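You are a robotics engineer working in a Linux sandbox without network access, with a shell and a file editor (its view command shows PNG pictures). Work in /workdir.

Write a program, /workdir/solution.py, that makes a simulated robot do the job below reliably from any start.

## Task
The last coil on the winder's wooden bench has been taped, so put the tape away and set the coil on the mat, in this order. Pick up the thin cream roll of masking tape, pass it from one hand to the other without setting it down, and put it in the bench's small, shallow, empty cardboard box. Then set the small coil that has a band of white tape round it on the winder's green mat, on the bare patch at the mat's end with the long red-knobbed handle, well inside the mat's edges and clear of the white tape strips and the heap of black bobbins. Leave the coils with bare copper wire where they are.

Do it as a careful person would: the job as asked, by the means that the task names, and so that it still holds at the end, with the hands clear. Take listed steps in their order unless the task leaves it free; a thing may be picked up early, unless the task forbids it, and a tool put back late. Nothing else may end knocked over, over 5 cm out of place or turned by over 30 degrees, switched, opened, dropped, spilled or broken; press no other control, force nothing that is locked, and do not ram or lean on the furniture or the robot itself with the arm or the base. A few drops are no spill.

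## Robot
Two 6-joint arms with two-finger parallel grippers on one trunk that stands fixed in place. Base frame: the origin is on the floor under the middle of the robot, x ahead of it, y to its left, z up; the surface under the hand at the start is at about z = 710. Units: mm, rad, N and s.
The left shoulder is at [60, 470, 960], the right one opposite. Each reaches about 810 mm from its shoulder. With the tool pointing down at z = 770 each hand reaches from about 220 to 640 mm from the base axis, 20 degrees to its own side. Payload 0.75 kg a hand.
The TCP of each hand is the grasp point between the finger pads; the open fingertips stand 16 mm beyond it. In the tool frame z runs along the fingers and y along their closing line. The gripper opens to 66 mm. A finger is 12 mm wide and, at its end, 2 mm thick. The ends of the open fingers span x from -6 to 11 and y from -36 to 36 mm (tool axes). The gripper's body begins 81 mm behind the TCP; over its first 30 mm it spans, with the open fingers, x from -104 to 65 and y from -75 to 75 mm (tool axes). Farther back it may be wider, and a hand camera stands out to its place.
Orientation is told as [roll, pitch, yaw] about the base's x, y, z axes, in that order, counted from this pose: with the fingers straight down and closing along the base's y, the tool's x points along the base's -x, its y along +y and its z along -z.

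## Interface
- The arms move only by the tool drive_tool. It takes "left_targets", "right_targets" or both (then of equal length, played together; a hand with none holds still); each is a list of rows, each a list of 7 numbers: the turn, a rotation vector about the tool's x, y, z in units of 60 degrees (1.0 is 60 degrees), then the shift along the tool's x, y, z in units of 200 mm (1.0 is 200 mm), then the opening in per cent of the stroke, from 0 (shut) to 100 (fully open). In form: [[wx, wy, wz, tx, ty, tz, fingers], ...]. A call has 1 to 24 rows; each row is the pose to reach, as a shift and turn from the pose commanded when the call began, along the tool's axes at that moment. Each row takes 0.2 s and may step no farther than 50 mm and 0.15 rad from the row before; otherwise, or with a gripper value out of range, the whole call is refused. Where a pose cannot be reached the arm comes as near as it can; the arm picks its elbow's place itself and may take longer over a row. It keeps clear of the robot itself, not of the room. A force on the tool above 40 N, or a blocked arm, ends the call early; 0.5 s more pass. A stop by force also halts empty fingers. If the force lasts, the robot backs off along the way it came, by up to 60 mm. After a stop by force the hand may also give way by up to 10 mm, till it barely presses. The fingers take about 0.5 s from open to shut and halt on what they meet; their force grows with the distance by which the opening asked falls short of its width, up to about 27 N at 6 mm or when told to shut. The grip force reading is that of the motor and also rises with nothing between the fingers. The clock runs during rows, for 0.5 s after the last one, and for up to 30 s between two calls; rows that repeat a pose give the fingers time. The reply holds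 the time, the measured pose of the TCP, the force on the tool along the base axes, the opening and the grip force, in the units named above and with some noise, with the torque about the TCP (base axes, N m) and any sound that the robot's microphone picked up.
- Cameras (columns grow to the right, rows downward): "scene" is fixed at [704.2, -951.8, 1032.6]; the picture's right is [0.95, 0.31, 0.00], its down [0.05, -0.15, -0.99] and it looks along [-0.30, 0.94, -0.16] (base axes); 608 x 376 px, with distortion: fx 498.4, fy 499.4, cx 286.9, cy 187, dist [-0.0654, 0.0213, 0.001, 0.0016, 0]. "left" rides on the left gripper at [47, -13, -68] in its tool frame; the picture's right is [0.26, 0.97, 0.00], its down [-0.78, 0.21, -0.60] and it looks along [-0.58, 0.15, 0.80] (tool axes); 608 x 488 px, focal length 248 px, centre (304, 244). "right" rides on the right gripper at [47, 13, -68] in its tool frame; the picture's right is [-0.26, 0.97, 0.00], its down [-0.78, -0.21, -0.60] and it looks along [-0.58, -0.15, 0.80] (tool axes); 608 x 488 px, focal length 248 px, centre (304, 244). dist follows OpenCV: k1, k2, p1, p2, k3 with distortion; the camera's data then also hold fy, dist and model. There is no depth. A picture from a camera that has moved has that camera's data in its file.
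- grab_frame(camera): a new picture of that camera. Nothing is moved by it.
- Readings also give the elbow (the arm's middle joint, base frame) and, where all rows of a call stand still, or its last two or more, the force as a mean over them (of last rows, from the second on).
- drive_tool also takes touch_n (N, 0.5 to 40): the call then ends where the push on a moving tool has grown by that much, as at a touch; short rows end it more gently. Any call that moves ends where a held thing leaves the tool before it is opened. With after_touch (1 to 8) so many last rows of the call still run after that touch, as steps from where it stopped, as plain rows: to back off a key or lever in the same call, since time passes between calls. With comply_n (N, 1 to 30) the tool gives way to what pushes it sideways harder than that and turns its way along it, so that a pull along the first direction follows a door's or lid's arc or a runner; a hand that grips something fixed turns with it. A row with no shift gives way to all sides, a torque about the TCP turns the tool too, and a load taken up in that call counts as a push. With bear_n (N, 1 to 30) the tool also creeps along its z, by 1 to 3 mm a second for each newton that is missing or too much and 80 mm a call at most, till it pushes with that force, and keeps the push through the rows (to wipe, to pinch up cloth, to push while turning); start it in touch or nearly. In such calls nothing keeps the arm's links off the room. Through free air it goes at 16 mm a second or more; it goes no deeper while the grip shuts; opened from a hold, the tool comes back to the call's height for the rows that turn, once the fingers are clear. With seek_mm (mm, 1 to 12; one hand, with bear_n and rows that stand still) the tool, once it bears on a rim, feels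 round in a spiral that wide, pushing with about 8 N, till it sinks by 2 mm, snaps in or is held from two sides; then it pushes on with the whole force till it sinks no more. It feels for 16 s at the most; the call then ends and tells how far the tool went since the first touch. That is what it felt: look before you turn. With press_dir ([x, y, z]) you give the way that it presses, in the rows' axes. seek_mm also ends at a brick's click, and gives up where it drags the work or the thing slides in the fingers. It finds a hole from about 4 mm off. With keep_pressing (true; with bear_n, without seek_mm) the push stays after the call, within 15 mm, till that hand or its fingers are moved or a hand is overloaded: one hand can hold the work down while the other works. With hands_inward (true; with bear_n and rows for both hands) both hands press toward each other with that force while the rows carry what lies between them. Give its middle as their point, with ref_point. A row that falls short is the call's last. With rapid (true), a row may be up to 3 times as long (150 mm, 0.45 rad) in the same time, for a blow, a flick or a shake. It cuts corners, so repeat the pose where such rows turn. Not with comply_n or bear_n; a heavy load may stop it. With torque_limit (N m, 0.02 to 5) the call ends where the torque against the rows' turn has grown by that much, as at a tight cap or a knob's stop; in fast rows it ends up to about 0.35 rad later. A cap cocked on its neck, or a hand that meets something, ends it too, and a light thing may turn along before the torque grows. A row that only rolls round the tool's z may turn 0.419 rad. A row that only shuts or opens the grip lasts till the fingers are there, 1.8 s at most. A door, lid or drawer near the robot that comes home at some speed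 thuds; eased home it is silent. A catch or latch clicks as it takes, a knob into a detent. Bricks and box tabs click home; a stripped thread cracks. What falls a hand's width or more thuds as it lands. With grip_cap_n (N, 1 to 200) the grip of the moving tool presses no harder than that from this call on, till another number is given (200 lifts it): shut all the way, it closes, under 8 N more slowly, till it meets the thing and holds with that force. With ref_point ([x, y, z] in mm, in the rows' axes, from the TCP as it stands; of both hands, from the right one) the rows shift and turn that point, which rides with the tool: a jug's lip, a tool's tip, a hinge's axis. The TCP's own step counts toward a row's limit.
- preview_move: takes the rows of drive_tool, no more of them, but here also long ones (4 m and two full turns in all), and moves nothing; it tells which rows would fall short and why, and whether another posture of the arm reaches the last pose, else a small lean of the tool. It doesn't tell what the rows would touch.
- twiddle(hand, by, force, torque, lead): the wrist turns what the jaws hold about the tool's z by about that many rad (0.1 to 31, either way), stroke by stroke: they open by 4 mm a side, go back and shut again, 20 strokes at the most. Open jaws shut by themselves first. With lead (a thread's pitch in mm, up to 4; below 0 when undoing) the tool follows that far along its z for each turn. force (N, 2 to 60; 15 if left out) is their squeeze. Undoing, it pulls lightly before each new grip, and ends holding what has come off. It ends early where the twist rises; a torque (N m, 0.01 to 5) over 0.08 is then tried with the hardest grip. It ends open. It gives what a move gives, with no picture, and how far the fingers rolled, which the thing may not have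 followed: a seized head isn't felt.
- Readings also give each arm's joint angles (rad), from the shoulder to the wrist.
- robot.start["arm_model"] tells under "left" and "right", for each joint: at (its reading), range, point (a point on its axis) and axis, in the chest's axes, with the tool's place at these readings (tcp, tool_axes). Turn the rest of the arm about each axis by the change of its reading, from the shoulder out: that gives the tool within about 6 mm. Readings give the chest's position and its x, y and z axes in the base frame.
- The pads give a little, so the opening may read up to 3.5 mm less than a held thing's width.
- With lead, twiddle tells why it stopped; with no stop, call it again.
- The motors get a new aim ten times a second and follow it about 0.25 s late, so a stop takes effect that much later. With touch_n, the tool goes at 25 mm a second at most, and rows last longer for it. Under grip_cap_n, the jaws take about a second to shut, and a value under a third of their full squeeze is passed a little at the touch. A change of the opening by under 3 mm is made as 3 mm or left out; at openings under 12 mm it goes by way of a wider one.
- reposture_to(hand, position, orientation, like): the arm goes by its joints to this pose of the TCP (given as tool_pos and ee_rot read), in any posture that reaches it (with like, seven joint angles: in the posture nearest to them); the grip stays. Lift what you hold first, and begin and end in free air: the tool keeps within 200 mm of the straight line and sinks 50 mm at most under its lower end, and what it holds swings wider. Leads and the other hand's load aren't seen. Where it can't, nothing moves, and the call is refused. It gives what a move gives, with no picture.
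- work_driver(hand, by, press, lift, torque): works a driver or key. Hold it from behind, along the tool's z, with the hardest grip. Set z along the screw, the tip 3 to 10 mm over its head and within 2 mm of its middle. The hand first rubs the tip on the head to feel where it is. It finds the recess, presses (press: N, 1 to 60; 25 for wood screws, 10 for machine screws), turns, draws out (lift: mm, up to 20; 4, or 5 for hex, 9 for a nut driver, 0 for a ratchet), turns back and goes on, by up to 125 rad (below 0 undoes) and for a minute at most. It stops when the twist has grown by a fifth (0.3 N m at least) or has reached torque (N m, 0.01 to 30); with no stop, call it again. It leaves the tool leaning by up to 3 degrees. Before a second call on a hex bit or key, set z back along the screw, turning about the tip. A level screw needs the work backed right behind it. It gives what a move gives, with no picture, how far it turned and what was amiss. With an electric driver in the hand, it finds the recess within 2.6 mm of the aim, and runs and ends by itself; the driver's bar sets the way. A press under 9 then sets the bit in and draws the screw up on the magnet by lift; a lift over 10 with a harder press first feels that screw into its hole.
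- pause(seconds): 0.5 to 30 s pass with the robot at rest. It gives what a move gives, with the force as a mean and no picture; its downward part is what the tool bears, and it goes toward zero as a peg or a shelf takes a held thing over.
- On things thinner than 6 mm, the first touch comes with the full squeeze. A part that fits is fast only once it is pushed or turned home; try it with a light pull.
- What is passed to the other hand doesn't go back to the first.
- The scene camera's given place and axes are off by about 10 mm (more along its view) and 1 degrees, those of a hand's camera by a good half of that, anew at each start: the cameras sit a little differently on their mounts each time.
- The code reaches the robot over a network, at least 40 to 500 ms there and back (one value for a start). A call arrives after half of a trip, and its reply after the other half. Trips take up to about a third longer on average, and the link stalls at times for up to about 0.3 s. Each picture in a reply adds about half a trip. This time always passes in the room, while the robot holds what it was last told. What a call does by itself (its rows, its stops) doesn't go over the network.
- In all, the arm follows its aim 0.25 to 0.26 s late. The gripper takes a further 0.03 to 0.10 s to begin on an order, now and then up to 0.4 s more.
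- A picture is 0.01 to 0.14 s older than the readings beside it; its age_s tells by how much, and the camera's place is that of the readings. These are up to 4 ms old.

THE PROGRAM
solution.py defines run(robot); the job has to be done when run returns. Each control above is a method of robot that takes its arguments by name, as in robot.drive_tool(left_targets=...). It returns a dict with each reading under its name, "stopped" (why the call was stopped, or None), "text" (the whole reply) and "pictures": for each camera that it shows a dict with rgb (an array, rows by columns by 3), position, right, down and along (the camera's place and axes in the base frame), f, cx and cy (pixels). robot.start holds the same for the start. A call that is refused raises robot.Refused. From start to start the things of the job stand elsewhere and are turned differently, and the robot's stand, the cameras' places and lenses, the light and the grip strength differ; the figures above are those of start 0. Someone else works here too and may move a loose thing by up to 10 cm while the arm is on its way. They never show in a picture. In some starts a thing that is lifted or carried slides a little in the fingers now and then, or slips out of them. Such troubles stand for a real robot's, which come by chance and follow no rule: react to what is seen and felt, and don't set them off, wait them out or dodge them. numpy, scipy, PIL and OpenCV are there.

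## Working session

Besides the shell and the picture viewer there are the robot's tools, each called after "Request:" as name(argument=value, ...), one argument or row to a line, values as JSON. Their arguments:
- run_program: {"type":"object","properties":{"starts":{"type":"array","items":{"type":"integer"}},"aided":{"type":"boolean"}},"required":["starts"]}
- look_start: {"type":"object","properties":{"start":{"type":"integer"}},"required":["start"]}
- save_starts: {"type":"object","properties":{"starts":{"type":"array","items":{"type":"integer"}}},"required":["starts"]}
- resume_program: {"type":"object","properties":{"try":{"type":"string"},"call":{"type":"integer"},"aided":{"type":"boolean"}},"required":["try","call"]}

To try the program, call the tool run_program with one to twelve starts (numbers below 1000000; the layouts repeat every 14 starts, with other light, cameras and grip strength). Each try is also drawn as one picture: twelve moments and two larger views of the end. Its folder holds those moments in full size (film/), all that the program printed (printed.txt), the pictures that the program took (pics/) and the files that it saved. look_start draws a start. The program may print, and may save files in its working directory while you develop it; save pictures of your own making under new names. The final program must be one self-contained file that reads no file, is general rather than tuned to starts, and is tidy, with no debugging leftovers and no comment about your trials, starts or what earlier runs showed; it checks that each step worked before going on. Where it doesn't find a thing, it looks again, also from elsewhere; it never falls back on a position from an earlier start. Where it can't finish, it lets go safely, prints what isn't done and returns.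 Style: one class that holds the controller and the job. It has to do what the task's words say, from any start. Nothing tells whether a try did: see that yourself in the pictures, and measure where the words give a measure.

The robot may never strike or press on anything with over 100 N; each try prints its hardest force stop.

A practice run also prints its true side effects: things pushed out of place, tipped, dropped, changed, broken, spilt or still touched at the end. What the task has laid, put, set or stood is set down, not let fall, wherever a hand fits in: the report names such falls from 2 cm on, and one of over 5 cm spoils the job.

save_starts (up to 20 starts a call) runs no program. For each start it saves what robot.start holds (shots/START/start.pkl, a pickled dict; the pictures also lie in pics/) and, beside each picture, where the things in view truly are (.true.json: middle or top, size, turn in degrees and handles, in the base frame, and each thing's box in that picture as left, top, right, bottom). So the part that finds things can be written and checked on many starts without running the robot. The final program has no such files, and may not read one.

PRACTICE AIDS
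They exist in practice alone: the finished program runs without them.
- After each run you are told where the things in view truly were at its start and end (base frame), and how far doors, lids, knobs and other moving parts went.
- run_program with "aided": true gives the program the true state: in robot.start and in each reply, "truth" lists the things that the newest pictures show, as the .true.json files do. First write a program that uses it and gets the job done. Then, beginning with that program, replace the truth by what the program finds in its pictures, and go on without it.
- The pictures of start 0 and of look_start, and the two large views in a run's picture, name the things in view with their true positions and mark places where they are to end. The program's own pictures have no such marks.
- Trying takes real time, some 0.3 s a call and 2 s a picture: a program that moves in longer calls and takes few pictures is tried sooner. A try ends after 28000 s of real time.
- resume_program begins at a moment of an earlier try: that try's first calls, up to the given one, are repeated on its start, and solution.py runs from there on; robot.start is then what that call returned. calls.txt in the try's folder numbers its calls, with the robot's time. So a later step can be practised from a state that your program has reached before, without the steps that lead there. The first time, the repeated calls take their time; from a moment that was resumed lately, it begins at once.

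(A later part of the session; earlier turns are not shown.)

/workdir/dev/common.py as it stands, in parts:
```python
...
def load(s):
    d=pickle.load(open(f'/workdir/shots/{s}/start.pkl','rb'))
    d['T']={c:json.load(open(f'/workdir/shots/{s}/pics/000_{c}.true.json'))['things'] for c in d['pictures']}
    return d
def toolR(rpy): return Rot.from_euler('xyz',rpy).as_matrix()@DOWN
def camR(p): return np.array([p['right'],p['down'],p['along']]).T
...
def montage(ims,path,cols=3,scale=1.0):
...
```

Request:
run_program(
  starts=[0,1],
)

```text
start 0: the program ran to its end; ended at 302 s after 183 calls; force stops 0; side effects: none; picture: runs/004_start0/film.png
truly, at the start (base frame, mm): started masking tape roll middle [550.0, -203.0, 714.0], turned -63.0 degrees; empty packing box middle [328.0, 27.0, 745.0], turned -28.0 degrees; taped coil middle [428.0, -291.0, 719.0], turned -122.0 degrees; green mat top [655.0, -305.0, 800.0], turned -90.0 degrees; tape strip middle [610.0, 17.0, 800.0], turned -87.0 degrees; tape strip middle [609.0, -27.0, 800.0], turned -86.0 degrees; tape strip middle [609.0, -41.0, 800.0], turned -86.0 degrees; wound coil middle [698.0, -326.0, 937.0], turned -90.0 degrees; wound coil middle [698.0, 74.0, 937.0], turned -90.0 degrees; wound coil middle [698.0, -26.0, 937.0], turned -90.0 degrees; loosely wound reject coil middle [259.0, -420.0, 719.0], turned -90.0 degrees; tape strip end middle [678.0, 23.0, 805.0], turned to 71.7 degrees (shut 0.0, open 110.0); wound coil middle [698.0, 174.0, 937.0], turned -90.0 degrees; wound coil middle [698.0, -126.0, 937.0], turned -90.0 degrees; tape strip end middle [681.0, -62.0, 800.0], turned to -0.0 degrees (shut 0.0, open 110.0); wound coil middle [698.0, -226.0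, 937.0], turned -90.0 degrees
truly, at the end (base frame, mm): started masking tape roll middle [550.0, -203.0, 714.0], turned -63.0 degrees; empty packing box middle [328.0, 27.0, 745.0], turned -28.0 degrees; taped coil middle [428.0, -291.0, 719.0], turned -122.0 degrees; green mat top [655.0, -305.0, 800.0], turned -90.0 degrees; loosely wound reject coil middle [259.0, -420.0, 719.0], turned -90.0 degrees; brown scrap box middle [603.0, 356.0, 780.0], turned -86.0 degrees; wound coil middle [698.0, -326.0, 937.0], turned -90.0 degrees; wound coil middle [698.0, -226.0, 937.0], turned -90.0 degrees; turret clamp lever middle [722.0, 270.0, 914.0], turned to -0.0 degrees (shut 0.0, open 55.0); emergency stop knob middle [710.0, 454.0, 946.0], slid to 0.0 (shut 0.0, open 7.0); wound coil middle [698.0, 174.0, 937.0], turned -90.0 degrees; red stop button middle [741.0, 370.0, 933.0], slid to -0.0 (shut 0.0, open 4.0); green start button middle [754.0, 325.0, 931.0], slid to -0.0 (shut 0.0, open 4.0); wound coil middle [698.0, -126.0, 937.0], turned -90.0 degrees; tape strip middle [609.0, -41.0, 800.0], turned -86.0 degrees; wound coil middle [698.0, 74.0, 937.0], turned -90.0 degrees
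truly, parts that move: tape strip end turns from 0 (shut) to 110 (open) degrees: 71.7 at the start, 71.7 to 71.7 on the way, 71.7 at the end; tape strip end turns from 0 (shut) to 110 (open) degrees: -0 at the start, -0 to -0 on the way, -0 at the end; turret clamp lever turns from 0 (shut) to 55 (open) degrees: -0 at the start, -0 to -0 on the way, -0 at the end; emergency stop knob slides from 0 (shut) to 7 (open) mm: 0 at the start, 0 to 0 on the way, 0 at the end; red stop button slides from 0 (shut) to 4 (open) mm: -0 at the start, -0 to -0 on the way, -0 at the end; green start button slides from 0 (shut) to 4 (open) mm: -0 at the start, -0 to -0 on the way, -0 at the end; tape strip end turns from 0 (shut) to 110 (open) degrees: -0 at the start, -0 to 71.7 on the way, 71.7 at the end

start 1: the program ran to its end; ended at 235 s after 183 calls; force stops 0; side effects: none; picture: runs/004_start1/film.png
truly, at the start (base frame, mm): started masking tape roll middle [558.0, -154.0, 714.0], turned 64.0 degrees; empty packing box middle [372.0, 112.0, 745.0], turned 98.0 degrees; taped coil middle [512.0, -253.0, 719.0], turned -85.0 degrees; green mat top [655.0, -255.0, 800.0], turned -90.0 degrees; tape strip middle [609.0, 9.0, 800.0], turned -86.0 degrees; tape strip middle [609.0, -6.0, 800.0], turned -86.0 degrees; tape strip middle [607.0, -20.0, 800.0], turned -86.0 degrees; tape strip middle [607.0, -35.0, 800.0], turned -86.0 degrees; tape strip middle [608.0, 98.0, 800.0], turned -87.0 degrees; tape strip length middle [619.0, 39.0, 800.0], turned to -0.1 degrees (shut 0.0, open 110.0); tape strip middle [607.0, 112.0, 800.0], turned -87.0 degrees; tape strip length middle [621.0, 10.0, 800.0], turned to -0.1 degrees (shut 0.0, open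 110.0); tape strip middle [610.0, -49.0, 800.0], turned -86.0 degrees; tape strip length middle [619.0, -19.0, 800.0], turned to -0.1 degrees (shut 0.0, open 110.0); tape strip middle [609.0, -63.0, 800.0], turned -87.0 degrees; tape strip middle [610.0, -78.0, 800.0], turned -87.0 degrees
truly, at the end (base frame, mm): started masking tape roll middle [558.0, -154.0, 714.0], turned 64.0 degrees; empty packing box middle [372.0, 112.0, 745.0], turned 98.0 degrees; taped coil middle [512.0, -253.0, 719.0], turned -85.0 degrees; green mat top [655.0, -255.0, 800.0], turned -90.0 degrees; loosely wound reject coil middle [477.0, -370.0, 719.0], turned -90.0 degrees; brown scrap box middle [603.0, 406.0, 780.0], turned -86.0 degrees; wound coil middle [698.0, -276.0, 937.0], turned -90.0 degrees; wound coil middle [698.0, 224.0, 937.0], turned -90.0 degrees; tape strip middle [607.0, 112.0, 800.0], turned -87.0 degrees; tape strip middle [608.0, 98.0, 800.0], turned -87.0 degrees; wound coil middle [698.0, -176.0, 937.0], turned -90.0 degrees; tape strip middle [610.0, -78.0, 800.0], turned -87.0 degrees; red stop button middle [741.0, 421.0, 933.0], slid to -0.0 (shut 0.0, open 4.0); wound coil middle [698.0, 124.0, 937.0], turned -90.0 degrees; tape strip length middle [622.0, -78.0, 800.0], turned to -0.1 degrees (shut 0.0, open 110.0); green start button middle [754.0, 375.0, 931.0], slid to -0.0 (shut 0.0, open 4.0)
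truly, parts that move: tape strip length turns from 0 (shut) to 110 (open) degrees: -0.1 at the start, -0.1 to -0.1 on the way, -0.1 at the end; tape strip length turns from 0 (shut) to 110 (open) degrees: -0.1 at the start, -0.1 to -0.1 on the way, -0.1 at the end; tape strip length turns from 0 (shut) to 110 (open) degrees: -0.1 at the start, -0.1 to -0.1 on the way, -0.1 at the end; turret clamp lever turns from 0 (shut) to 55 (open) degrees: -0 at the start, -0 to -0 on the way, -0 at the end; tape strip length turns from 0 (shut) to 110 (open) degrees: -0.1 at the start, -0.1 to -0.1 on the way, -0.1 at the end; yellow reset button slides from 0 (shut) to 4 (open) mm: -0 at the start, -0 to -0 on the way, -0 at the end; red stop button slides from 0 (shut) to 4 (open) mm: -0 at the start, -0 to -0 on the way, -0 at the end; tape strip length turns from 0 (shut) to 110 (open) degrees: -0.1 at the start, -0.1 to -0.1 on the way, -0.1 at the end
```

```bash
cd /workdir && cat > dev/kin.py <<'E'
import numpy as np
from scipy.spatial.transform import Rotation as Rot
def rx(a): c,s=np.cos(a),np.sin(a); return np.array([[1,0,0],[0,c,-s],[0,s,c]])
def ry(a): c,s=np.cos(a),np.sin(a); return np.array([[c,0,s],[0,1,0],[-s,0,c]])
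def rz(a): c,s=np.cos(a),np.sin(a); return np.array([[c,-s,0],[s,c,0],[0,0,1]])
class Chain:
    def __init__(s,m,chest=(0,0,960)):
        k=[0,1,3,4,5,6]
        s.at=np.array(m['at'])[k]; s.pt=np.array(m['point'])[k]+chest; s.ax=np.array(m['axis'])[k]; s.ax/=np.linalg.norm(s.ax,axis=1)[:,None]
        s.tcp=np.array(m['tcp'])+chest; s.R=Rot.from_matrix(np.array(m['tool_axes']).T).as_matrix(); s.rng=np.array(m['range'])[k]
    def fk(s,q,jac=False):
        R=np.eye(3); t=np.zeros(3); P=[];A=[]
        Rs=Rot.from_rotvec(s.ax*(q-s.at)[:,None]).as_matrix()
        for i in range(6):
            P.append(R@s.pt[i]+t); A.append(R@s.ax[i])
            t=t+R@(s.pt[i]-Rs[i]@s.pt[i]); R=R@Rs[i]
        p=R@s.tcp+t
        if jac:
            A=np.array(A);P=np.array(P)
            return p,R@s.R,np.vstack([np.cross(A,p-P).T,A.T]),P,A
        return p,R@s.R
    def ik(s,p,R,q):
        q=np.array(q,float)
        for i in range(30):
            p0,R0,J,_,_=s.fk(q,True)
            e=np.r_[p-p0,Rot.from_matrix(R@R0.T).as_rotvec()]
            q=q+np.linalg.lstsq(J,e,rcond=None)[0]
        return q
E
cat > dev/id.py <<'E'
import sys; sys.path.insert(0,'dev')
from common import *; from kin import *
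np.set_printoptions(precision=1)
for s in (0,1):
    M,L=pickle.load(open(f'runs/004_start{s}/log.pkl','rb'))
    last={}
    rows={'left':[],'right':[]}
    for n,(h,tag,p,R,r) in enumerate(L):
        C=Chain(M[h]); q=np.array(r[h+'_joint angles'])[[0,1,3,4,5,6]]
        qc=C.ik(p,R,q); pm,Rm,J,_,_=C.fk(q,True)
        tau=J.T@np.r_[np.array(r[h+'_contact_force'])/1000,r[h+'_moment']]
        dq=qc-last.get(h,qc); last[h]=qc
        if tag=='rand': rows[h].append(np.r_[dq,q-qc,tau])
        if s==0 and (n<16 or tag=='step2'): print(h[0],tag,np.array(r[h+'_tool_pos'])-p,'fk',np.round(np.linalg.norm(pm-r[h+'_tool_pos']),1),'dq',(dq*1000).astype(int),'e',np.round((q-qc)*1000).astype(int),'tau',tau)
    for h in rows:
        A=np.array(rows[h]); o=[]
        for j in range(6):
            pos=A[:,j]>.06;neg=A[:,j]<-.06
            o.append('+%.0f(%.0f) -:%.0f(%.0f) k%.0f'%(A[pos,6+j].mean()*1e3,A[pos,6+j].std()*1e3,A[neg,6+j].mean()*1e3,A[neg,6+j].std()*1e3,np.polyfit(A[:,6+j],A[:,12+j],1)[0]))
        print(s,h,' | '.join(o))
E
python3 dev/id.py
```

```text
l rep [ 0.2 -1.8 -7.6] fk 0.1 dq [0 0 0 0 0 0] e [ 5 29 -5  0  4  8] tau [ 0.2 -0.1 -4.5  0.3 -2.6  0. ]
r rep [ 1.3 -1.1 -7.9] fk 0.3 dq [0 0 0 0 0 0] e [-3 33 -7 -2 10  2] tau [-0.3 -0.1 -4.7 -0.3 -2.6 -0. ]
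r rand [-6.3 -1.3 -2.1] fk 0.3 dq [ -42  334  -10  -67 -236 -605] e [ 4 -3 14  2  6  9] tau [-0.1  1.3  5.4  0.3  3.2  0.1]
r pause [-5.2 -0.9 -2.1] fk 0.2 dq [0 0 0 0 0 0] e [ 4 -1 11  2  5  9] tau [-0.1  0.6  3.9  0.2  2.5  0.1]
r rand [-4.3 -4.6 -1.5] fk 0.4 dq [ 252   86  -62  102 -179  265] e [-1 -4 11 -4 12 -4] tau [-0.2  0.1  3.5 -0.3  2.5 -0.1]
r rand [-1.2 -4.2 -6.5] fk 0.2 dq [  47  241 -634  -17  489 1021] e [-3  3 17 -3 -6 -5] tau [-0.2  1.2  5.6 -0.3  3.7 -0.1]
r rand [ -2.   -0.8 -20.4] fk 0.7 dq [  -90  -195   357   346  -452 -2021] e [  3  42  -1 -10   0  13] tau [-0.5  0.7 -4.6  0.3 -3.4 -0.1]
r rand [-0.4 -3.3 -6. ] fk 0.5 dq [ 148  131  -93 -324  180  924] e [ -5   6  11   5  -7 -11] tau [-0.7  1.4  5.8 -0.3  3.3 -0. ]
r rand [ -2.8  -0.1 -21. ] fk 0.1 dq [-190 -243  -22  -80  257  999] e [  2  41  12   3  -1 -10] tau [ 0.6  3.8  2.5  0.4 -0.4 -0. ]
r pause [ -2.1  -0.2 -19.3] fk 0.3 dq [0 0 0 0 0 0] e [ 2 39  9  1  0 -7] tau [-0.   3.2  1.5  0.1 -0.8 -0. ]
r rand [  4.    2.3 -12.7] fk 0.5 dq [  146  -155   246    23   103 -1184] e [ -3  46 -10   1  -6   5] tau [-0.1 -0.  -5.   0.  -3.7  0.1]
r rand [ 0.6 -1.5  0.7] fk 0.3 dq [-247   74  302  145 -681 -407] e [  1   0  -5 -15   9  11] tau [ 0.3 -2.3 -2.5  0.2 -0.4 -0. ]
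r rand [ 0.3 -0.2 -9.5] fk 0.4 dq [ 214 -184  242 -477 -114 1471] e [ -7  34  -6  11  -6 -15] tau [ 0.1  0.3 -3.9 -0.2 -2.6  0.1]
r rand [-2.1 -5.9 -3.7] fk 0.3 dq [   89   440  -549   418   116 -1211] e [-5 -4 21  0 -8  0] tau [-0.2  1.1  5.3 -0.3  2.7 -0.1]
r rand [  2.   -2.3 -19.2] fk 0.3 dq [   7 -228   32  198   63  327] e [ -6  42   2  -2  -4 -11] tau [-1.   0.3 -5.  -0.1 -3.2 -0.1]
r pause [  0.5  -3.1 -18.6] fk 0.1 dq [0 0 0 0 0 0] e [ -6  37   7   2  -4 -11] tau [-1.2  0.8 -3.9 -0.2 -2.8 -0.1]
r step2 [-1.2 -4.3 -3.7] fk 0.9 dq [ 0  3  2  0 -5  0] e [-6  5  4 -2  6  2] tau [-0.3  1.2  4.9 -0.1  2.9  0.1]
r step2 [-0.7 -3.8 -3.5] fk 0.5 dq [ 0  3  2  0 -5  0] e [-4  8  2 -2  7  2] tau [-0.2 -0.4  2.8 -0.   2.4  0. ]
r step2 [-0.5 -2.8 -2.5] fk 0.4 dq [ 0  3  2  0 -5  0] e [-4  5  0 -2  7  2] tau [-0.5 -0.7  1.2 -0.1  1.4  0. ]
r step2 [ 0.6 -2.4 -1.4] fk 0.3 dq [ 0  3  2  0 -5  0] e [-4  4 -2 -2  8  2] tau [-0.3 -1.6 -0.7 -0.1  0.5  0. ]
r step2 [ 0.8 -1.4 -1.7] fk 0.4 dq [ 0  3  1  0 -5  0] e [-3  6 -4 -2  6  2] tau [-0.1 -2.5 -2.   0.  -0.1 -0. ]
r step2 [ 0.5 -1.4 -4. ] fk 0.8 dq [ 0 -3 -1  0  5  0] e [-3  9 -2 -2  1  2] tau [ 0.1 -0.7  0.8  0.   0.5 -0. ]
r step2 [-0.2 -1.9 -6. ] fk 0.9 dq [ 0 -3 -2  0  5  0] e [-3 12  0 -2 -2  2] tau [-0.2 -0.   1.2 -0.   0.5  0. ]
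r step2 [-1.1 -2.4 -7.9] fk 1.0 dq [ 0 -3 -2  0  5  0] e [-3 16  2 -2 -2  2] tau [0.1 0.5 1.9 0.1 0.8 0. ]
r step2 [-1.6 -2.8 -9.8] fk 0.8 dq [ 0 -3 -2  0  5  0] e [-3 19  4 -2 -3  2] tau [-0.4  0.7  0.2 -0.1 -0.5  0. ]
r step2 [ -2.6  -3.3 -11.8] fk 1.0 dq [ 0 -3 -2  0  5  0] e [-3 22  6 -2 -2  0] tau [-0.3  1.5  1.6 -0.1  0.2  0. ]
r step2 [ -3.6  -4.3 -13.3] fk 1.0 dq [ 0 -3 -2  0  5  0] e [-1 26  6 -2  0  0] tau [-0.2  2.4  3.5 -0.1  1.1 -0. ]
r step2 [ -3.8  -4.3 -15. ] fk 0.5 dq [ 0 -3 -2  0  5  0] e [-1 29  8 -2 -3  0] tau [-0.3  2.1  1.6 -0.2 -0.  -0. ]
r step2 [ -4.2  -4.5 -16.1] fk 0.4 dq [ 0 -3 -2  0  5  0] e [-1 32 10 -2 -1  0] tau [0.3 2.8 3.4 0.2 0.9 0. ]
r step2 [ -4.   -4.3 -17. ] fk 0.8 dq [ 0 -3 -2  0  5  0] e [-1 34  6 -2 -1  0] tau [-0.3  3.2  3.4 -0.1  0.7  0. ]
r step2 [ -4.3  -4.6 -18.5] fk 0.2 dq [ 0 -3 -2  0  5  0] e [-1 38  8 -2 -2  0] tau [-0.1  2.9  1.5 -0.  -0.5  0. ]
0 left +-4(3) -:5(3) k46 | +3(3) -:38(7) k-17 | +0(7) -:16(7) k347 | +-4(4) -:3(3) k4 | +-6(6) -:3(6) k-117 | +-6(5) -:5(3) k2
0 right +-5(2) -:3(3) k39 | +-0(4) -:37(5) k-10 | +-4(3) -:17(6) k383 | +-3(5) -:4(4) k-3 | +-5(5) -:5(5) k-172 | +-7(5) -:5(6) k1
1 left +-3(2) -:3(2) k50 | +3(2) -:37(5) k-17 | +-1(3) -:14(4) k446 | +-5(2) -:3(2) k11 | +-6(3) -:5(5) k-176 | +-7(4) -:6(3) k1
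1 right +-3(2) -:4(3) k53 | +1(3) -:36(4) k-2 | +-2(3) -:15(5) k417 | +-3(3) -:4(8) k5 | +-5(3) -:5(4) k-178 | +-6(6) -:6(4) k0
```

```bash
cd /workdir && python3 -c "
import sys; sys.path.insert(0,'dev')
from common import *
L=pickle.load(open('runs/003_start0/log.pkl','rb'))
I=[f['pictures'][h]['rgb'] for h,r,f in L[1:]]
def z(im,x,y,r): return cv2.resize(im[y-r:y+r,x-r:x+r],(400,400),interpolation=cv2.INTER_CUBIC)
g=lambda i:(255*(i/255.)**0.6).astype(np.uint8)
montage([z(I[9],235,180,90),g(z(I[5],305,152,50)),g(z(I[7],300,120,50)),g(z(I[8+0] if 0 else I[9],305,215,40)),g(z(I[0],230,240,40)),g(z(I[0],400,200,40))],'pics/a.png',3)
print([h for h,r,f in L[1:]])
"
```

```text
['right', 'right', 'right', 'right', 'right', 'right', 'scene', 'right', 'scene', 'right', 'scene', 'right', 'right', 'right', 'right', 'scene']
```

View /workdir/pics/a.png

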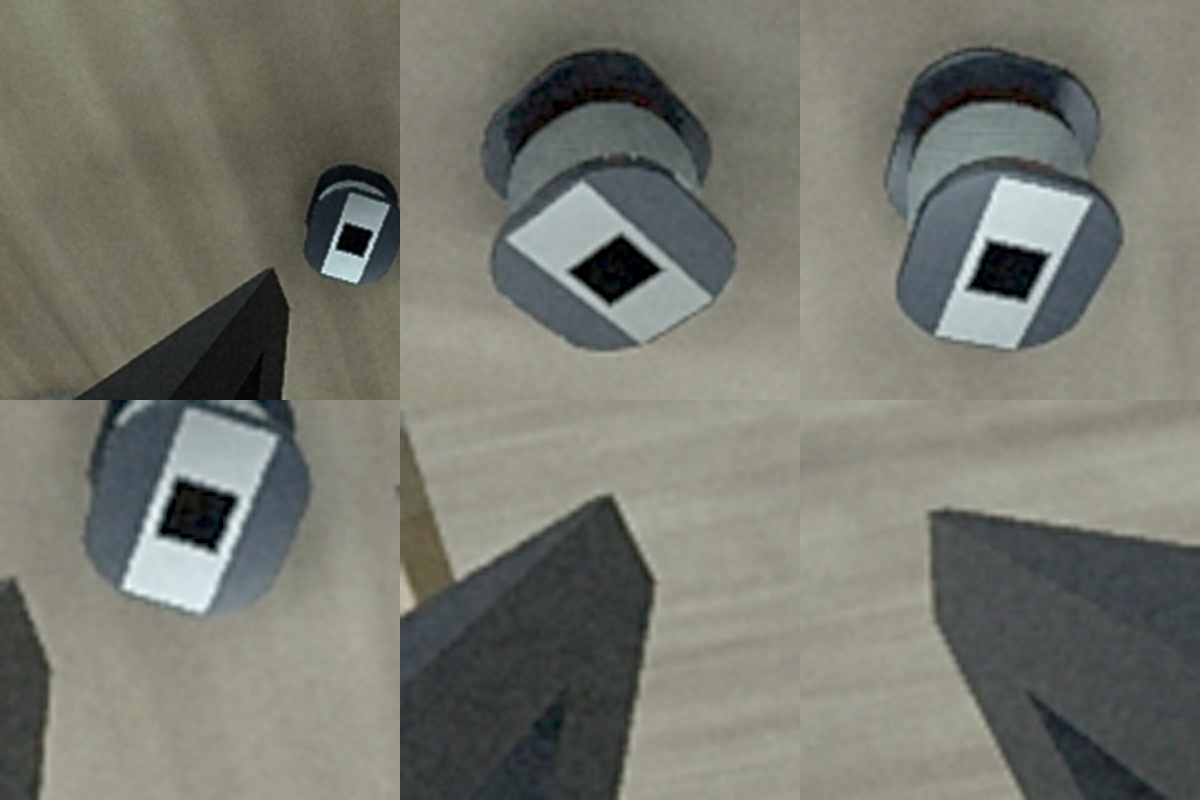

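```bash
cd /workdir && python3 -c "
import sys; sys.path.insert(0,'dev')
from common import *
L=pickle.load(open('runs/003_start0/log.pkl','rb'))
I=[f['pictures'][h]['rgb'] for h,r,f in L[1:]]
def z(im,x,y,r): return cv2.resize(im[max(y-r,0):y+r,x-r:x+r],(440,440),interpolation=cv2.INTER_CUBIC)
montage([z(I[11],225,178,85),z(load(6)['pictures']['left']['rgb'],100,118,60),z(load(1)['pictures']['left']['rgb'],375,135,110)],'pics/a.png',3)
"
cat > solution.py <<'E'
import numpy as np, pickle, time
from scipy.spatial.transform import Rotation as Rot
DOWN=np.diag([-1.,1,-1])
def ori(yaw,tilt,roll=0):
    return Rot.from_euler('z',yaw,degrees=True).as_matrix()@Rot.from_euler('y',-tilt,degrees=True).as_matrix()@Rot.from_euler('z',roll,degrees=True).as_matrix()@DOWN
def run(robot):
    log=[]; cmd={}
    rng=np.random.default_rng(2)
    T={t['name']:t for t in robot.start['truth']}
    ring=np.array(T['started masking tape roll']['centre'])
    def go(h,p,R,g=100,step=30,pic=True):
        p0,R0=cmd[h]
        d=R0.T@(np.array(p)-p0); w=Rot.from_matrix(R0.T@R).as_rotvec()
        n=int(max(np.linalg.norm(d)/step,np.linalg.norm(w)/0.12))+1
        rows=[list(w*(i+1)/n/np.radians(60))+list(d*(i+1)/n/200)+[g] for i in range(n)]
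        if n>24 or 'every row' not in robot.preview_move(**{h+'_targets':rows})['text']: return False
        r=robot.drive_tool(**{h+'_targets':rows}); cmd[h]=(np.array(p,float),R)
        if pic:
            f=robot.grab_frame(camera=h)
            log.append((h,r,f))
        return True
    for h,s in(('left',-1),('right',1)):
        p=np.array([330,-s*400,980.]);R=ori(s*20,0)
        r=robot.reposture_to(hand=h,position=list(p),orientation=list(Rot.from_matrix(R@DOWN).as_euler('xyz')))
        cmd[h]=(p,R)
    for h,s in(('right',1),('left',-1)):
        n=0
        for i in range(100):
            p=np.array([rng.uniform(300,430),ring[1]+rng.uniform(-100,100)-s*50,rng.uniform(840,960)])
            az=np.degrees(np.arctan2(p[1]+s*470,p[0]-60))
            R=ori(az+rng.uniform(-40,40),rng.uniform(-25,25),rng.uniform(-60,60))
            v=R.T@(ring-p)-[47,0,-68]; v/=np.linalg.norm(v)
            if v@np.array([-0.25,0,0.97])<0.93: continue
            if go(h,p,R,[100,100,70,50,100,30][n%6]): n+=1
            if n>=16: break
        go(h,[330,-s*400,980.],ori(s*20,0),pic=False)
    pickle.dump((robot.start,log),open('log.pkl','wb'))
E
```

```text
(no output)
```

View /workdir/pics/a.png

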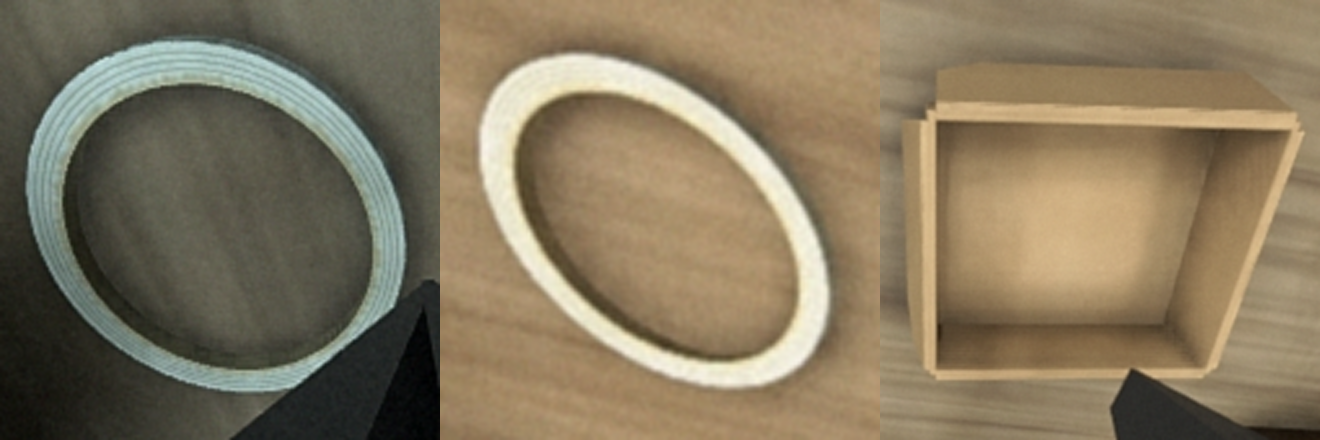

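Request:
run_program(
  starts=[5,10,24],
  aided=true,
)

```text
start 5: the program ran to its end; ended at 131 s after 124 calls; force stops 0; side effects: none; picture: runs/005_start5/film.png
truly, at the start (base frame, mm): started masking tape roll middle [356.0, -92.0, 714.0], turned 15.0 degrees; empty packing box middle [381.0, 162.0, 745.0], turned 52.0 degrees; taped coil middle [328.0, -194.0, 719.0], turned 169.0 degrees; green mat top [605.0, -205.0, 800.0], turned -90.0 degrees; tape strip middle [557.0, 88.0, 800.0], turned -87.0 degrees; tape strip middle [559.0, 73.0, 800.0], turned -86.0 degrees; tape strip middle [559.0, 59.0, 800.0], turned -86.0 degrees; tape strip middle [559.0, 44.0, 800.0], turned -86.0 degrees; tape strip middle [558.0, 103.0, 800.0], turned -87.0 degrees; tape strip middle [557.0, 30.0, 800.0], turned -86.0 degrees; tape strip middle [556.0, 132.0, 800.0], turned -87.0 degrees; tape strip middle [560.0, 117.0, 800.0], turned -87.0 degrees; tape strip middle [557.0, 15.0, 800.0], turned -86.0 degrees; tape strip length middle [569.0, 89.0, 800.0], turned to -0.1 degrees (shut 0.0, open 110.0); tape strip length middle [571.0, 74.0, 800.0], turned to -0.1 degrees (shut 0.0, open 110.0); tape strip length middle [571.0, 59.0, 800.0], turned to -0.1 degrees (shut 0.0, open 110.0)
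truly, at the end (base frame, mm): started masking tape roll middle [356.0, -92.0, 714.0], turned 15.0 degrees; empty packing box middle [381.0, 162.0, 745.0], turned 52.0 degrees; taped coil middle [328.0, -194.0, 719.0], turned 169.0 degrees; green mat top [605.0, -205.0, 800.0], turned -90.0 degrees; loosely wound reject coil middle [260.0, -320.0, 719.0], turned -90.0 degrees; brown scrap box middle [553.0, 456.0, 780.0], turned -86.0 degrees; wound coil middle [648.0, 274.0, 937.0], turned -90.0 degrees; turret clamp lever middle [672.0, 370.0, 914.0], turned to -0.0 degrees (shut 0.0, open 55.0); emergency stop knob middle [660.0, 554.0, 946.0], slid to 0.0 (shut 0.0, open 7.0); wound coil middle [648.0, -226.0, 937.0], turned -90.0 degrees; wound coil middle [648.0, 174.0, 937.0], turned -90.0 degrees; tape strip middle [557.0, -125.0, 800.0], turned -85.0 degrees; tape strip length middle [570.0, -124.0, 800.0], turned to -0.1 degrees (shut 0.0, open 110.0); tape strip length middle [582.0, -123.0, 800.0], turned to 0.1 degrees (shut 0.0, open 110.0); tape strip middle [558.0, -103.0, 800.0], turned -85.0 degrees; tape strip length middle [570.0, -102.0, 800.0], turned to -0.1 degrees (shut 0.0, open 110.0)
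truly, parts that move: tape strip length turns from 0 (shut) to 110 (open) degrees: -0.1 at the start, -0.1 to -0.1 on the way, -0.1 at the end; tape strip length turns from 0 (shut) to 110 (open) degrees: -0.1 at the start, -0.1 to -0.1 on the way, -0.1 at the end; tape strip length turns from 0 (shut) to 110 (open) degrees: -0.1 at the start, -0.1 to -0.1 on the way, -0.1 at the end; turret clamp lever turns from 0 (shut) to 55 (open) degrees: -0 at the start, -0 to -0 on the way, -0 at the end; emergency stop knob slides from 0 (shut) to 7 (open) mm: 0 at the start, 0 to 0 on the way, 0 at the end; yellow reset button slides from 0 (shut) to 4 (open) mm: -0 at the start, -0 to -0 on the way, -0 at the end; red stop button slides from 0 (shut) to 4 (open) mm: -0 at the start, -0 to -0 on the way, -0 at the end; tape strip length turns from 0 (shut) to 110 (open) degrees: -0.1 at the start, -0.1 to -0.1 on the way, -0.1 at the end

start 10: the program ran to its end; ended at 116 s after 122 calls; force stops 0; side effects: none; picture: runs/005_start10/film.png
truly, at the start (base frame, mm): started masking tape roll middle [368.0, -81.0, 714.0], turned 112.0 degrees; empty packing box middle [408.0, 148.0, 745.0], turned 180.0 degrees; taped coil middle [451.0, -224.0, 719.0], turned 136.0 degrees; green mat top [605.0, -205.0, 800.0], turned -90.0 degrees; loosely wound reject coil middle [266.0, -320.0, 719.0], turned -90.0 degrees; wound coil middle [648.0, -226.0, 937.0], turned -90.0 degrees; wound coil middle [648.0, 74.0, 937.0], turned -90.0 degrees; tape strip middle [559.0, 73.0, 800.0], turned -86.0 degrees; tape strip middle [559.0, 59.0, 800.0], turned -86.0 degrees; tape strip middle [559.0, 44.0, 800.0], turned -86.0 degrees; tape strip middle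 [557.0, 30.0, 800.0], turned -86.0 degrees; wound coil middle [648.0, -126.0, 937.0], turned -90.0 degrees; wound coil middle [648.0, 174.0, 937.0], turned -90.0 degrees; tape strip middle [557.0, 15.0, 800.0], turned -86.0 degrees; tape strip length middle [569.0, 31.0, 800.0], turned to -0.1 degrees (shut 0.0, open 110.0); tape strip middle [560.0, 0.0, 800.0], turned -86.0 degrees
truly, at the end (base frame, mm): started masking tape roll middle [368.0, -81.0, 714.0], turned 112.0 degrees; empty packing box middle [408.0, 148.0, 745.0], turned 180.0 degrees; taped coil middle [451.0, -224.0, 719.0], turned 136.0 degrees; green mat top [605.0, -205.0, 800.0], turned -90.0 degrees; loosely wound reject coil middle [266.0, -320.0, 719.0], turned -90.0 degrees; brown scrap box middle [553.0, 456.0, 780.0], turned -86.0 degrees; emergency stop knob middle [660.0, 554.0, 946.0], slid to 0.0 (shut 0.0, open 7.0); yellow reset button middle [680.0, 513.0, 935.0], slid to -0.0 (shut 0.0, open 4.0); wound coil middle [648.0, -226.0, 937.0], turned -90.0 degrees; tape strip middle [558.0, -103.0, 800.0], turned -85.0 degrees; wound coil middle [648.0, -126.0, 937.0], turned -90.0 degrees; tape strip middle [559.0, 73.0, 800.0], turned -86.0 degrees; tape strip length middle [571.0, 74.0, 800.0], turned to -0.1 degrees (shut 0.0, open 110.0); empty bobbin middle [697.0, -230.0, 812.0], turned 4.0 degrees; tape strip middle [559.0, 59.0, 800.0], turned -86.0 degrees; tape strip length middle [583.0, 75.0, 800.0], turned to 0.1 degrees (shut 0.0, open 110.0)
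truly, parts that move: tape strip length turns from 0 (shut) to 110 (open) degrees: -0.1 at the start, -0.1 to -0.1 on the way, -0.1 at the end; turret clamp lever turns from 0 (shut) to 55 (open) degrees: -0 at the start, -0 to -0 on the way, -0 at the end; emergency stop knob slides from 0 (shut) to 7 (open) mm: 0 at the start, 0 to 0 on the way, 0 at the end; green start button slides from 0 (shut) to 4 (open) mm: -0 at the start, -0 to -0 on the way, -0 at the end; tape strip length turns from 0 (shut) to 110 (open) degrees: -0.1 at the start, -0.1 to -0.1 on the way, -0.1 at the end; tape strip length turns from 0 (shut) to 110 (open) degrees: -0.1 at the start, -0.1 to -0.1 on the way, -0.1 at the end; tape strip length turns from 0 (shut) to 110 (open) degrees: -0 at the start, -0 to -0 on the way, -0 at the end; tape strip length turns from 0 (shut) to 110 (open) degrees: -0.1 at the start, -0.1 to -0.1 on the way, -0.1 at the end

start 24: the program ran to its end; ended at 103 s after 126 calls; force stops 0; side effects: none; picture: runs/005_start24/film.png
truly, at the start (base frame, mm): started masking tape roll middle [368.0, -81.0, 714.0], turned 112.0 degrees; empty packing box middle [408.0, 148.0, 745.0], turned 180.0 degrees; taped coil middle [451.0, -224.0, 719.0], turned 136.0 degrees; green mat top [605.0, -205.0, 800.0], turned -90.0 degrees; tape strip middle [557.0, 88.0, 800.0], turned -87.0 degrees; tape strip middle [559.0, 73.0, 800.0], turned -86.0 degrees; tape strip middle [558.0, 103.0, 800.0], turned -87.0 degrees; tape strip middle [559.0, 59.0, 800.0], turned -86.0 degrees; tape strip middle [559.0, 44.0, 800.0], turned -86.0 degrees; tape strip middle [557.0, 30.0, 800.0], turned -86.0 degrees; tape strip middle [556.0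, 132.0, 800.0], turned -87.0 degrees; tape strip middle [560.0, 117.0, 800.0], turned -87.0 degrees; tape strip middle [557.0, 15.0, 800.0], turned -86.0 degrees; tape strip middle [558.0, 147.0, 800.0], turned -87.0 degrees; tape strip length middle [569.0, 89.0, 800.0], turned to -0.1 degrees (shut 0.0, open 110.0); tape strip length middle [570.0, 104.0, 800.0], turned to -0.1 degrees (shut 0.0, open 110.0)
truly, at the end (base frame, mm): started masking tape roll middle [368.0, -81.0, 714.0], turned 112.0 degrees; empty packing box middle [408.0, 148.0, 745.0], turned 180.0 degrees; taped coil middle [451.0, -224.0, 719.0], turned 136.0 degrees; green mat top [605.0, -205.0, 800.0], turned -90.0 degrees; loosely wound reject coil middle [266.0, -320.0, 719.0], turned -90.0 degrees; brown scrap box middle [553.0, 456.0, 780.0], turned -86.0 degrees; wound coil middle [648.0, 274.0, 937.0], turned -90.0 degrees; turret clamp lever middle [672.0, 370.0, 914.0], turned to -0.0 degrees (shut 0.0, open 55.0); wound coil middle [648.0, -226.0, 937.0], turned -90.0 degrees; emergency stop knob middle [660.0, 554.0, 946.0], slid to 0.0 (shut 0.0, open 7.0); yellow reset button middle [680.0, 513.0, 935.0], slid to -0.0 (shut 0.0, open 4.0); red stop button middle [691.0, 470.0, 933.0], slid to -0.0 (shut 0.0, open 4.0); green start button middle [704.0, 425.0, 931.0], slid to -0.0 (shut 0.0, open 4.0); wound coil middle [648.0, 174.0, 937.0], turned -90.0 degrees; tape strip length middle [570.0, -124.0, 800.0], turned to -0.1 degrees (shut 0.0, open 110.0); tape strip length middle [582.0, -123.0, 800.0], turned to 0.1 degrees (shut 0.0, open 110.0)
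truly, parts that move: tape strip length turns from 0 (shut) to 110 (open) degrees: -0.1 at the start, -0.1 to -0.1 on the way, -0.1 at the end; tape strip length turns from 0 (shut) to 110 (open) degrees: -0.1 at the start, -0.1 to -0.1 on the way, -0.1 at the end; tape strip length turns from 0 (shut) to 110 (open) degrees: -0.1 at the start, -0.1 to -0.1 on the way, -0.1 at the end; tape strip length turns from 0 (shut) to 110 (open) degrees: -0.1 at the start, -0.1 to -0.1 on the way, -0.1 at the end; turret clamp lever turns from 0 (shut) to 55 (open) degrees: -0 at the start, -0 to -0 on the way, -0 at the end; tape strip length turns from 0 (shut) to 110 (open) degrees: -0.1 at the start, -0.1 to -0.1 on the way, -0.1 at the end; tape strip length turns from 0 (shut) to 110 (open) degrees: -0.1 at the start, -0.1 to -0.1 on the way, -0.1 at the end; tape strip length turns from 0 (shut) to 110 (open) degrees: -0.1 at the start, -0.1 to -0.1 on the way, -0.1 at the end
```

```bash
cd /workdir && cat > dev/cal1.py <<'E'
import sys; sys.path.insert(0,'dev')
from common import *; from kin import *
from scipy.optimize import least_squares
from scipy.ndimage import map_coordinates
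np.set_printoptions(precision=1)
ang=np.linspace(0,2*np.pi,48,endpoint=False); U=np.c_[np.cos(ang),np.sin(ang),0*ang]
def pr(R,t,X,f=247.8): c=(X-t)@R; return c[:,:2]/c[:,2:]*f+[304,244]
def edges(gray,a,b,w):
    n=(b-a); n/=np.linalg.norm(n,axis=1)[:,None]
    s=np.arange(-w,w+.01,.25); P=a[:,None]+n[:,None]*s[None,:,None]
    v=map_coordinates(gray,[P[...,1]-.5,P[...,0]-.5],order=1,mode='nearest'); g=v[:,4:]-v[:,:-4]
    k=g.argmax(1); ok=(g.max(1)>10)&(k>0)&(k<g.shape[1]-1)&(v.min(1)>45)
    return a+n*s[k+2][:,None],ok
out={}
for run in ['005_start5','005_start10','005_start24']:
  S,L=pickle.load(open(f'runs/{run}/log.pkl','rb'))
  for h in('right','left'):
    C=Chain(S['arm_model'][h]); V=[]
    for hh,r,f in L:
        if hh!=h: continue
        p=f['pictures'][h]; q=np.array(r[h+'_joint angles'])[[0,1,3,4,5,6]]
        V.append(dict(p=p,q=q,r=r,T=f['truth'],gray=cv2.GaussianBlur(p['rgb'].astype(np.float32).mean(2),(0,0),.7)))
    R0=toolR(S[h+'_ee_rot']);p=S['pictures'][h]; mR=Rot.from_matrix(R0.T@camR(p)).as_matrix(); mt=R0.T@(p['position']-S[h+'_tool_pos'])
    for v in V:
        v['R']=Rot.from_matrix(camR(v['p'])).as_matrix()@mR.T; v['t']=v['p']['position']-v['R']@mt
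        _,_,v['J'],P,A=C.fk(v['q'],True)
        com=[(P[1]+P[2])/2,P[2]+(P[4]-P[2])*.55,P[5]]; m=[.8,.9,.75]
        v['tau']=np.array([sum(A[j]@np.cross(com[i]-P[j],[0,0,-9.8e-3*m[i]]) for i in range(3) if [1,2,4][i]>=j) for j in range(6)])
        v['pts']=[];v['uv']=[]
        for t in v['T']:
            b=t.get('box') or t.get('boxes',{}).get(h)
            if t['name']=='started masking tape roll': v['ring']=np.array(t['centre'])+[0,0,4]
            if b and t['name'] in('taped coil','loosely wound reject coil','started masking tape roll') and min(b[:2])>0: v['pts'].append(t['centre']);v['uv'].append([(b[0]+b[2])/2,(b[1]+b[3])/2])
    print(V[0]['T'][0]); break
  break
E
python3 dev/cal1.py
```

```text
{'name': 'started masking tape roll', 'centre': [356.0, -92.0, 714.0], 'size': [92.0, 92.0, 8.0], 'yaw': 15.0, 'tilt': 0, 'foot_top_z': [710.0, 718.0]}
```

```bash
cd /workdir && cat > dev/vis.py <<'E'
import numpy as np, cv2
from types import SimpleNamespace as NS
from scipy.optimize import least_squares
from scipy.ndimage import map_coordinates
from scipy.spatial.transform import Rotation as Rot
UP=np.array([0,0,1.])
def unit(v): return v/np.linalg.norm(v,axis=-1,keepdims=True)
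def mkview(p):
    R=Rot.from_matrix(np.array([p['right'],p['down'],p['along']]).T).as_matrix()
    rgb=p['rgb'].astype(np.float32)
    return NS(rgb=rgb,gray=cv2.GaussianBlur(rgb.mean(2),(0,0),.7),R=R,t=np.array(p['position'],float),f=p['f'],c=np.array([p['cx'],p['cy']])-.5)
def project(v,X):
    c=(X-v.t)@v.R
    return c[...,:2]/np.maximum(c[...,2:],1e-3)*v.f+v.c
def rays(v,uv): 
    uv=np.asarray(uv,float); return np.concatenate([(uv-v.c)/v.f,np.ones(uv.shape[:-1]+(1,))],-1)@v.R.T
def hit(v,uv,point,normal=UP):
    d=rays(v,uv); return v.t+d*(((point-v.t)@normal)/(d@normal))[...,None]
def basis(n):
    a=unit(np.cross([0,1,0],n)) if abs(n[1])<.8 else unit(np.cross(n,UP)); return a,np.cross(n,a)
def grid(centre,half,step,normal=UP):
    a,b=basis(normal); i=np.arange(-half[0],half[0]+step/2,step); j=np.arange(-half[1],half[1]+step/2,step)
    return centre+i[:,None,None]*a+j[None,:,None]*b
def sample(v,img,X):
    uv=np.clip(project(v,X),-9,9999).astype(np.float32)
    return cv2.remap(img,uv[...,0],uv[...,1],cv2.INTER_LINEAR)
def circle(c,n,r,k=60):
    a,b=basis(n); t=np.linspace(0,2*np.pi,k,endpoint=False)[:,None]
    return c+r*(np.cos(t)*a+np.sin(t)*b)
def disk(r): return cv2.getStructuringElement(cv2.MORPH_ELLIPSE,(2*r+1,2*r+1))
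def ring_candidates(v,centre,half,normal=UP):
    G=grid(centre,half,2,normal); top=sample(v,v.rgb,G); g=cv2.GaussianBlur(top[...,1:].mean(2),(0,0),.7)
    back=cv2.morphologyEx(g,cv2.MORPH_OPEN,disk(5))
    ridge=((g>1.3*back+8)&(g>60)&(top[...,2]>.55*top[...,0])&(top[...,0]>.65*top[...,1])).astype(np.uint8)
    wide=cv2.dilate(ridge,disk(1)).astype(np.float32)
    rr=np.hypot(*np.mgrid[-30:31,-30:31])*2; sc=[]; radii=(36,39,42,45,48)
    for r in radii:
        on=(abs(rr-r)<1.1)*1.; off=((rr<r-12)|(abs(rr-r-11)<1))*1.
        sc.append(cv2.filter2D(wide,-1,on/on.sum()-off/off.sum(),borderType=cv2.BORDER_CONSTANT))
    sc=np.array(sc); out=[]
    for _ in range(3):
        k,i,j=np.unravel_index(sc.argmax(),sc.shape)
        if sc[k,i,j]<.3: break
        out.append(v.t+(G[i,j]-v.t)*42/radii[k]); sc[:,max(i-15,0):i+16,max(j-15,0):j+16]=0
    return out
RO,RI=46.,38.
def ring_edges(v,c,n,reach):
    s=np.arange(RI-reach-1,RO+reach+1.01,.25); U=circle(np.zeros(3),n,1)
    X=c+U[:,None]*s[None,:,None]; g=sample(v,v.gray,X)
    d=g[:,8:]-g[:,:-8]; m=s[4:-4]
    w=int((RO-RI)*4); k=(cv2.dilate(d,np.ones((1,9)))[:,:-w].clip(0)*cv2.dilate(-d,np.ones((1,9)))[:,w:].clip(0)).argmax(1)
    idx=np.arange(d.shape[1])[None]; rows=np.arange(len(k))
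    ki=np.where(abs(idx-k[:,None])<=8,d,-999).argmax(1); ko=np.where(abs(idx-k[:,None]-w)<=8,-d,-999).argmax(1)
    face=g[rows,(ki+ko)//2+4]
    ins=g[rows,np.maximum(ki-4,0)]; outs=g[rows,np.minimum(ko+12,len(s)-1)]
    ok=(face>1.15*ins)&(face>1.15*outs)&(g.min(1)>0)&(abs(m[ko]-m[ki]-(RO-RI))<1.5)&(face>.6*np.percentile(face,80))
    uv=np.r_[project(v,c+U*m[ki][:,None])[ok],project(v,c+U*m[ko][:,None])[ok]]
    return uv,np.repeat([RI,RO],ok.sum())
def ring_res(v,uv,rad,c,n):
    X=hit(v,uv,c,n); u=unit(X-c); off=np.linalg.norm(X-c,axis=1)-rad
    a=project(v,X+u*.1)-uv; b=unit(project(v,X+np.cross(n,u)*.1)-uv)
    return off*10*np.abs(a[:,0]*b[:,1]-a[:,1]*b[:,0])
def fit_ring(v,c,n0):
    a,b=basis(n0); x=np.r_[c,0,0]; N=lambda x:unit(n0+x[3]*a+x[4]*b)
    for reach in (7,4,2.5):
        uv,rad=ring_edges(v,x[:3],N(x),reach)
        if len(uv)<30: return None
        x=least_squares(lambda x:np.r_[ring_res(v,uv,rad,x[:3],N(x)),x[3:]*5],x,loss='cauchy',f_scale=.7,x_scale=[1,1,1,.02,.02],max_nfev=25).x
    e=ring_res(v,uv,rad,x[:3],N(x)); ok=abs(e)<1.5
    return NS(c=x[:3],n=N(x),uv=uv[ok],rad=rad[ok],cover=ok.sum()/120,rms=e[ok].std(),e=e[ok])
def find_ring(v,centre,half,normal=UP):
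    fits=[f for f in (fit_ring(v,c,normal) for c in ring_candidates(v,centre,half,normal)) if f and f.cover>.35]
    return max(fits,key=lambda f:f.cover,default=None)
def coil_template(yaw,step=.75,scale=1):
    i=np.arange(-18,18.01,step/3)[:,None]+0*np.arange(-18,18.01,step/3); j=i.T
    a=(i*np.cos(yaw)+j*np.sin(yaw))/scale; b=(j*np.cos(yaw)-i*np.sin(yaw))/scale
    fl=np.hypot(np.maximum(abs(a)-6,0),np.maximum(abs(b)-5,0))
    T=np.where(fl<7,.3,.55); T[(abs(a)<12)&(abs(b)<5)]=.9; T[(abs(a)<3.5)&(abs(b)<3.5)]=0
    return cv2.blur(T.astype(np.float32),(4,4))[9:-9:3,9:-9:3]
def fit_coil(v,centre,half):
    G=grid(centre,(half+16,half+16),.75); g=np.sqrt(sample(v,v.gray,G)); best=(0,)
    for yaw in np.radians(np.arange(0,180,6)):
      for scale in (.9,1,1.1):
        T=coil_template(yaw,scale=scale); s=cv2.matchTemplate(g,T,cv2.TM_CCOEFF_NORMED); i,j=np.unravel_index(s.argmax(),s.shape)
        if s[i,j]>best[0]: best=(s[i,j],G[i+len(T)//2,j+len(T)//2],yaw,scale)
    return NS(score=best[0],c=best[1],yaw=best[2],uv=project(v,best[1]),scale=best[3]) if best[0] else None
E
cat > dev/cal1.py <<'E'
import sys; sys.path.insert(0,'dev')
from common import *; from kin import *; from vis import *
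import time
np.set_printoptions(precision=1)
out={}; ims=[]
for run in ['005_start5','005_start10','005_start24']:
  S,L=pickle.load(open(f'runs/{run}/log.pkl','rb'))
  for h in('right','left'):
    C=Chain(S['arm_model'][h]); V=[]
    R0=toolR(S[h+'_ee_rot']);p=S['pictures'][h]; mR=Rot.from_matrix(R0.T@camR(p)).as_matrix(); mt=R0.T@(p['position']-S[h+'_tool_pos'])
    T={t['name']:t for hh,r,f in L for t in f['truth']}; o=[]
    for hh,r,f in L:
        if hh!=h: continue
        v=mkview(f['pictures'][h]); v.q=np.array(r[h+'_joint angles'])[[0,1,3,4,5,6]]; v.width=r[h+'_grip_width']; v.force=r[h+'_contact_force']
        v.tR=v.R@mR.T; v.tt=v.t-v.tR@mt
        _,_,v.J,P,A=C.fk(v.q,True)
        com=[(P[1]+P[2])/2,P[2]+(P[4]-P[2])*.55,P[5]]; m=[.8,.9,.75]
        v.tau=np.array([sum(A[j]@np.cross(com[i]-P[j],[0,0,-9.8e-3*m[i]]) for i in range(3) if [1,2,4][i]>=j) for j in range(6)])
        v.ring=find_ring(v,np.array([420,-100,718.]),(220,300)); v.coils=[]
        im=v.rgb.astype(np.uint8)
        if v.ring:
            for u in v.ring.uv: im[int(u[1]+.5),int(u[0]+.5)]=(255,0,0)
            shift=hit(v,project(v,v.ring.c),UP*718)-T['started masking tape roll']['centre']-[0,0,4]
            for n in('taped coil','loosely wound reject coil'):
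                X=np.array(T[n]['centre'])+[0,0,10]
                c=fit_coil(v,X+shift,30)
                if c and c.score>.7: v.coils.append((X,c.uv)); cv2.circle(im,tuple(c.uv.round().astype(int).tolist()),2,(0,255,0),-1)
                if c and c.score>.6 and n=='taped coil': o.append('%.2f/%.0f'%(c.score,(np.degrees(c.yaw)-T[n]['yaw']+45)%180-45))
        ims.append(im); V.append(v)
    print(run,h,[('%.2f/%.2f'%(v.ring.cover,v.ring.rms) if v.ring else None) for v in V],o)
    out[run,h]=(V,T,mR,mt)
pickle.dump(out,open('dev/cal.pkl','wb'))
montage(ims[::8],'pics/a.png',4,.6)
E
time python3 dev/cal1.py
```

```text
005_start5 right ['0.90/0.18', '0.60/0.18', '0.75/0.22', '0.88/0.20', '1.00/0.18', '0.68/0.20', '0.65/0.17', '0.98/0.26', '1.00/0.20', '0.90/0.20', '1.00/0.20', '0.57/0.24', '0.85/0.21', '1.00/0.20', None, '1.00/0.18'] ['0.81/-1', '0.82/-1', '0.76/-1', '0.69/5', '0.79/-1']
005_start5 left ['1.00/0.23', '0.70/0.21', '0.87/0.27', '1.00/0.25', '1.00/0.24', '1.00/0.23', '1.00/0.24', '0.83/0.24', '0.72/0.21', '1.00/0.22', '1.00/0.22', '1.00/0.24', '0.95/0.21', '1.00/0.23', '0.73/0.26', '1.00/0.22'] ['0.71/-1', '0.61/-7', '0.63/-1', '0.77/-1', '0.66/-1', '0.74/-1', '0.63/-1', '0.74/-1', '0.65/-1']
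005_start10 right ['0.98/0.24', '0.68/0.24', '0.85/0.29', '0.92/0.25', '1.00/0.25', '0.87/0.23', '0.73/0.24', '0.98/0.25', '1.00/0.26', '0.83/0.30', '0.85/0.27', '0.62/0.25', '1.00/0.25', '1.00/0.25', '1.00/0.28', '1.00/0.29'] ['0.74/2', '0.78/2', '0.78/2', '0.78/2', '0.73/2', '0.83/2', '0.86/2', '0.77/2', '0.79/2']
005_start10 left ['1.00/0.24', '0.83/0.20', '0.92/0.23', '0.78/0.19', '1.00/0.21', '1.00/0.20', '1.00/0.22', '0.92/0.21', '0.88/0.21', '0.97/0.22', '1.00/0.22', '1.00/0.22', '0.98/0.20', '1.00/0.22', '0.92/0.21', '0.80/0.21'] ['0.68/-4', '0.68/-4', '0.78/-4', '0.78/-4', '0.76/-4', '0.78/-4', '0.75/-4', '0.63/-10', '0.64/-4']
005_start24 right ['0.95/0.17', '0.80/0.19', '0.85/0.23', '0.90/0.16', '1.00/0.18', '1.00/0.17', '0.87/0.18', '1.00/0.17', '1.00/0.18', '0.92/0.20', '1.00/0.26', '0.68/0.14', '1.00/0.17', '1.00/0.14', '1.00/0.19', '1.00/0.19'] ['0.76/2', '0.80/2', '0.76/2', '0.80/2', '0.76/2', '0.77/2', '0.80/2', '0.84/2', '0.77/2', '0.78/2']
005_start24 left ['1.00/0.23', '0.78/0.23', '0.85/0.23', '0.68/0.23', '1.00/0.22', '0.90/0.24', '1.00/0.23', '0.90/0.26', '0.82/0.22', '0.92/0.24', '1.00/0.23', '1.00/0.23', '0.98/0.24', '1.00/0.21', '0.82/0.22', '1.00/0.23'] ['0.64/-4', '0.65/-4', '0.77/-4', '0.75/-4', '0.72/-4', '0.65/-4', '0.74/-4', '0.61/-10', '0.64/-4', '0.65/-10']
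real	0m27.638s
user	0m24.209s
sys	0m2.778s
```

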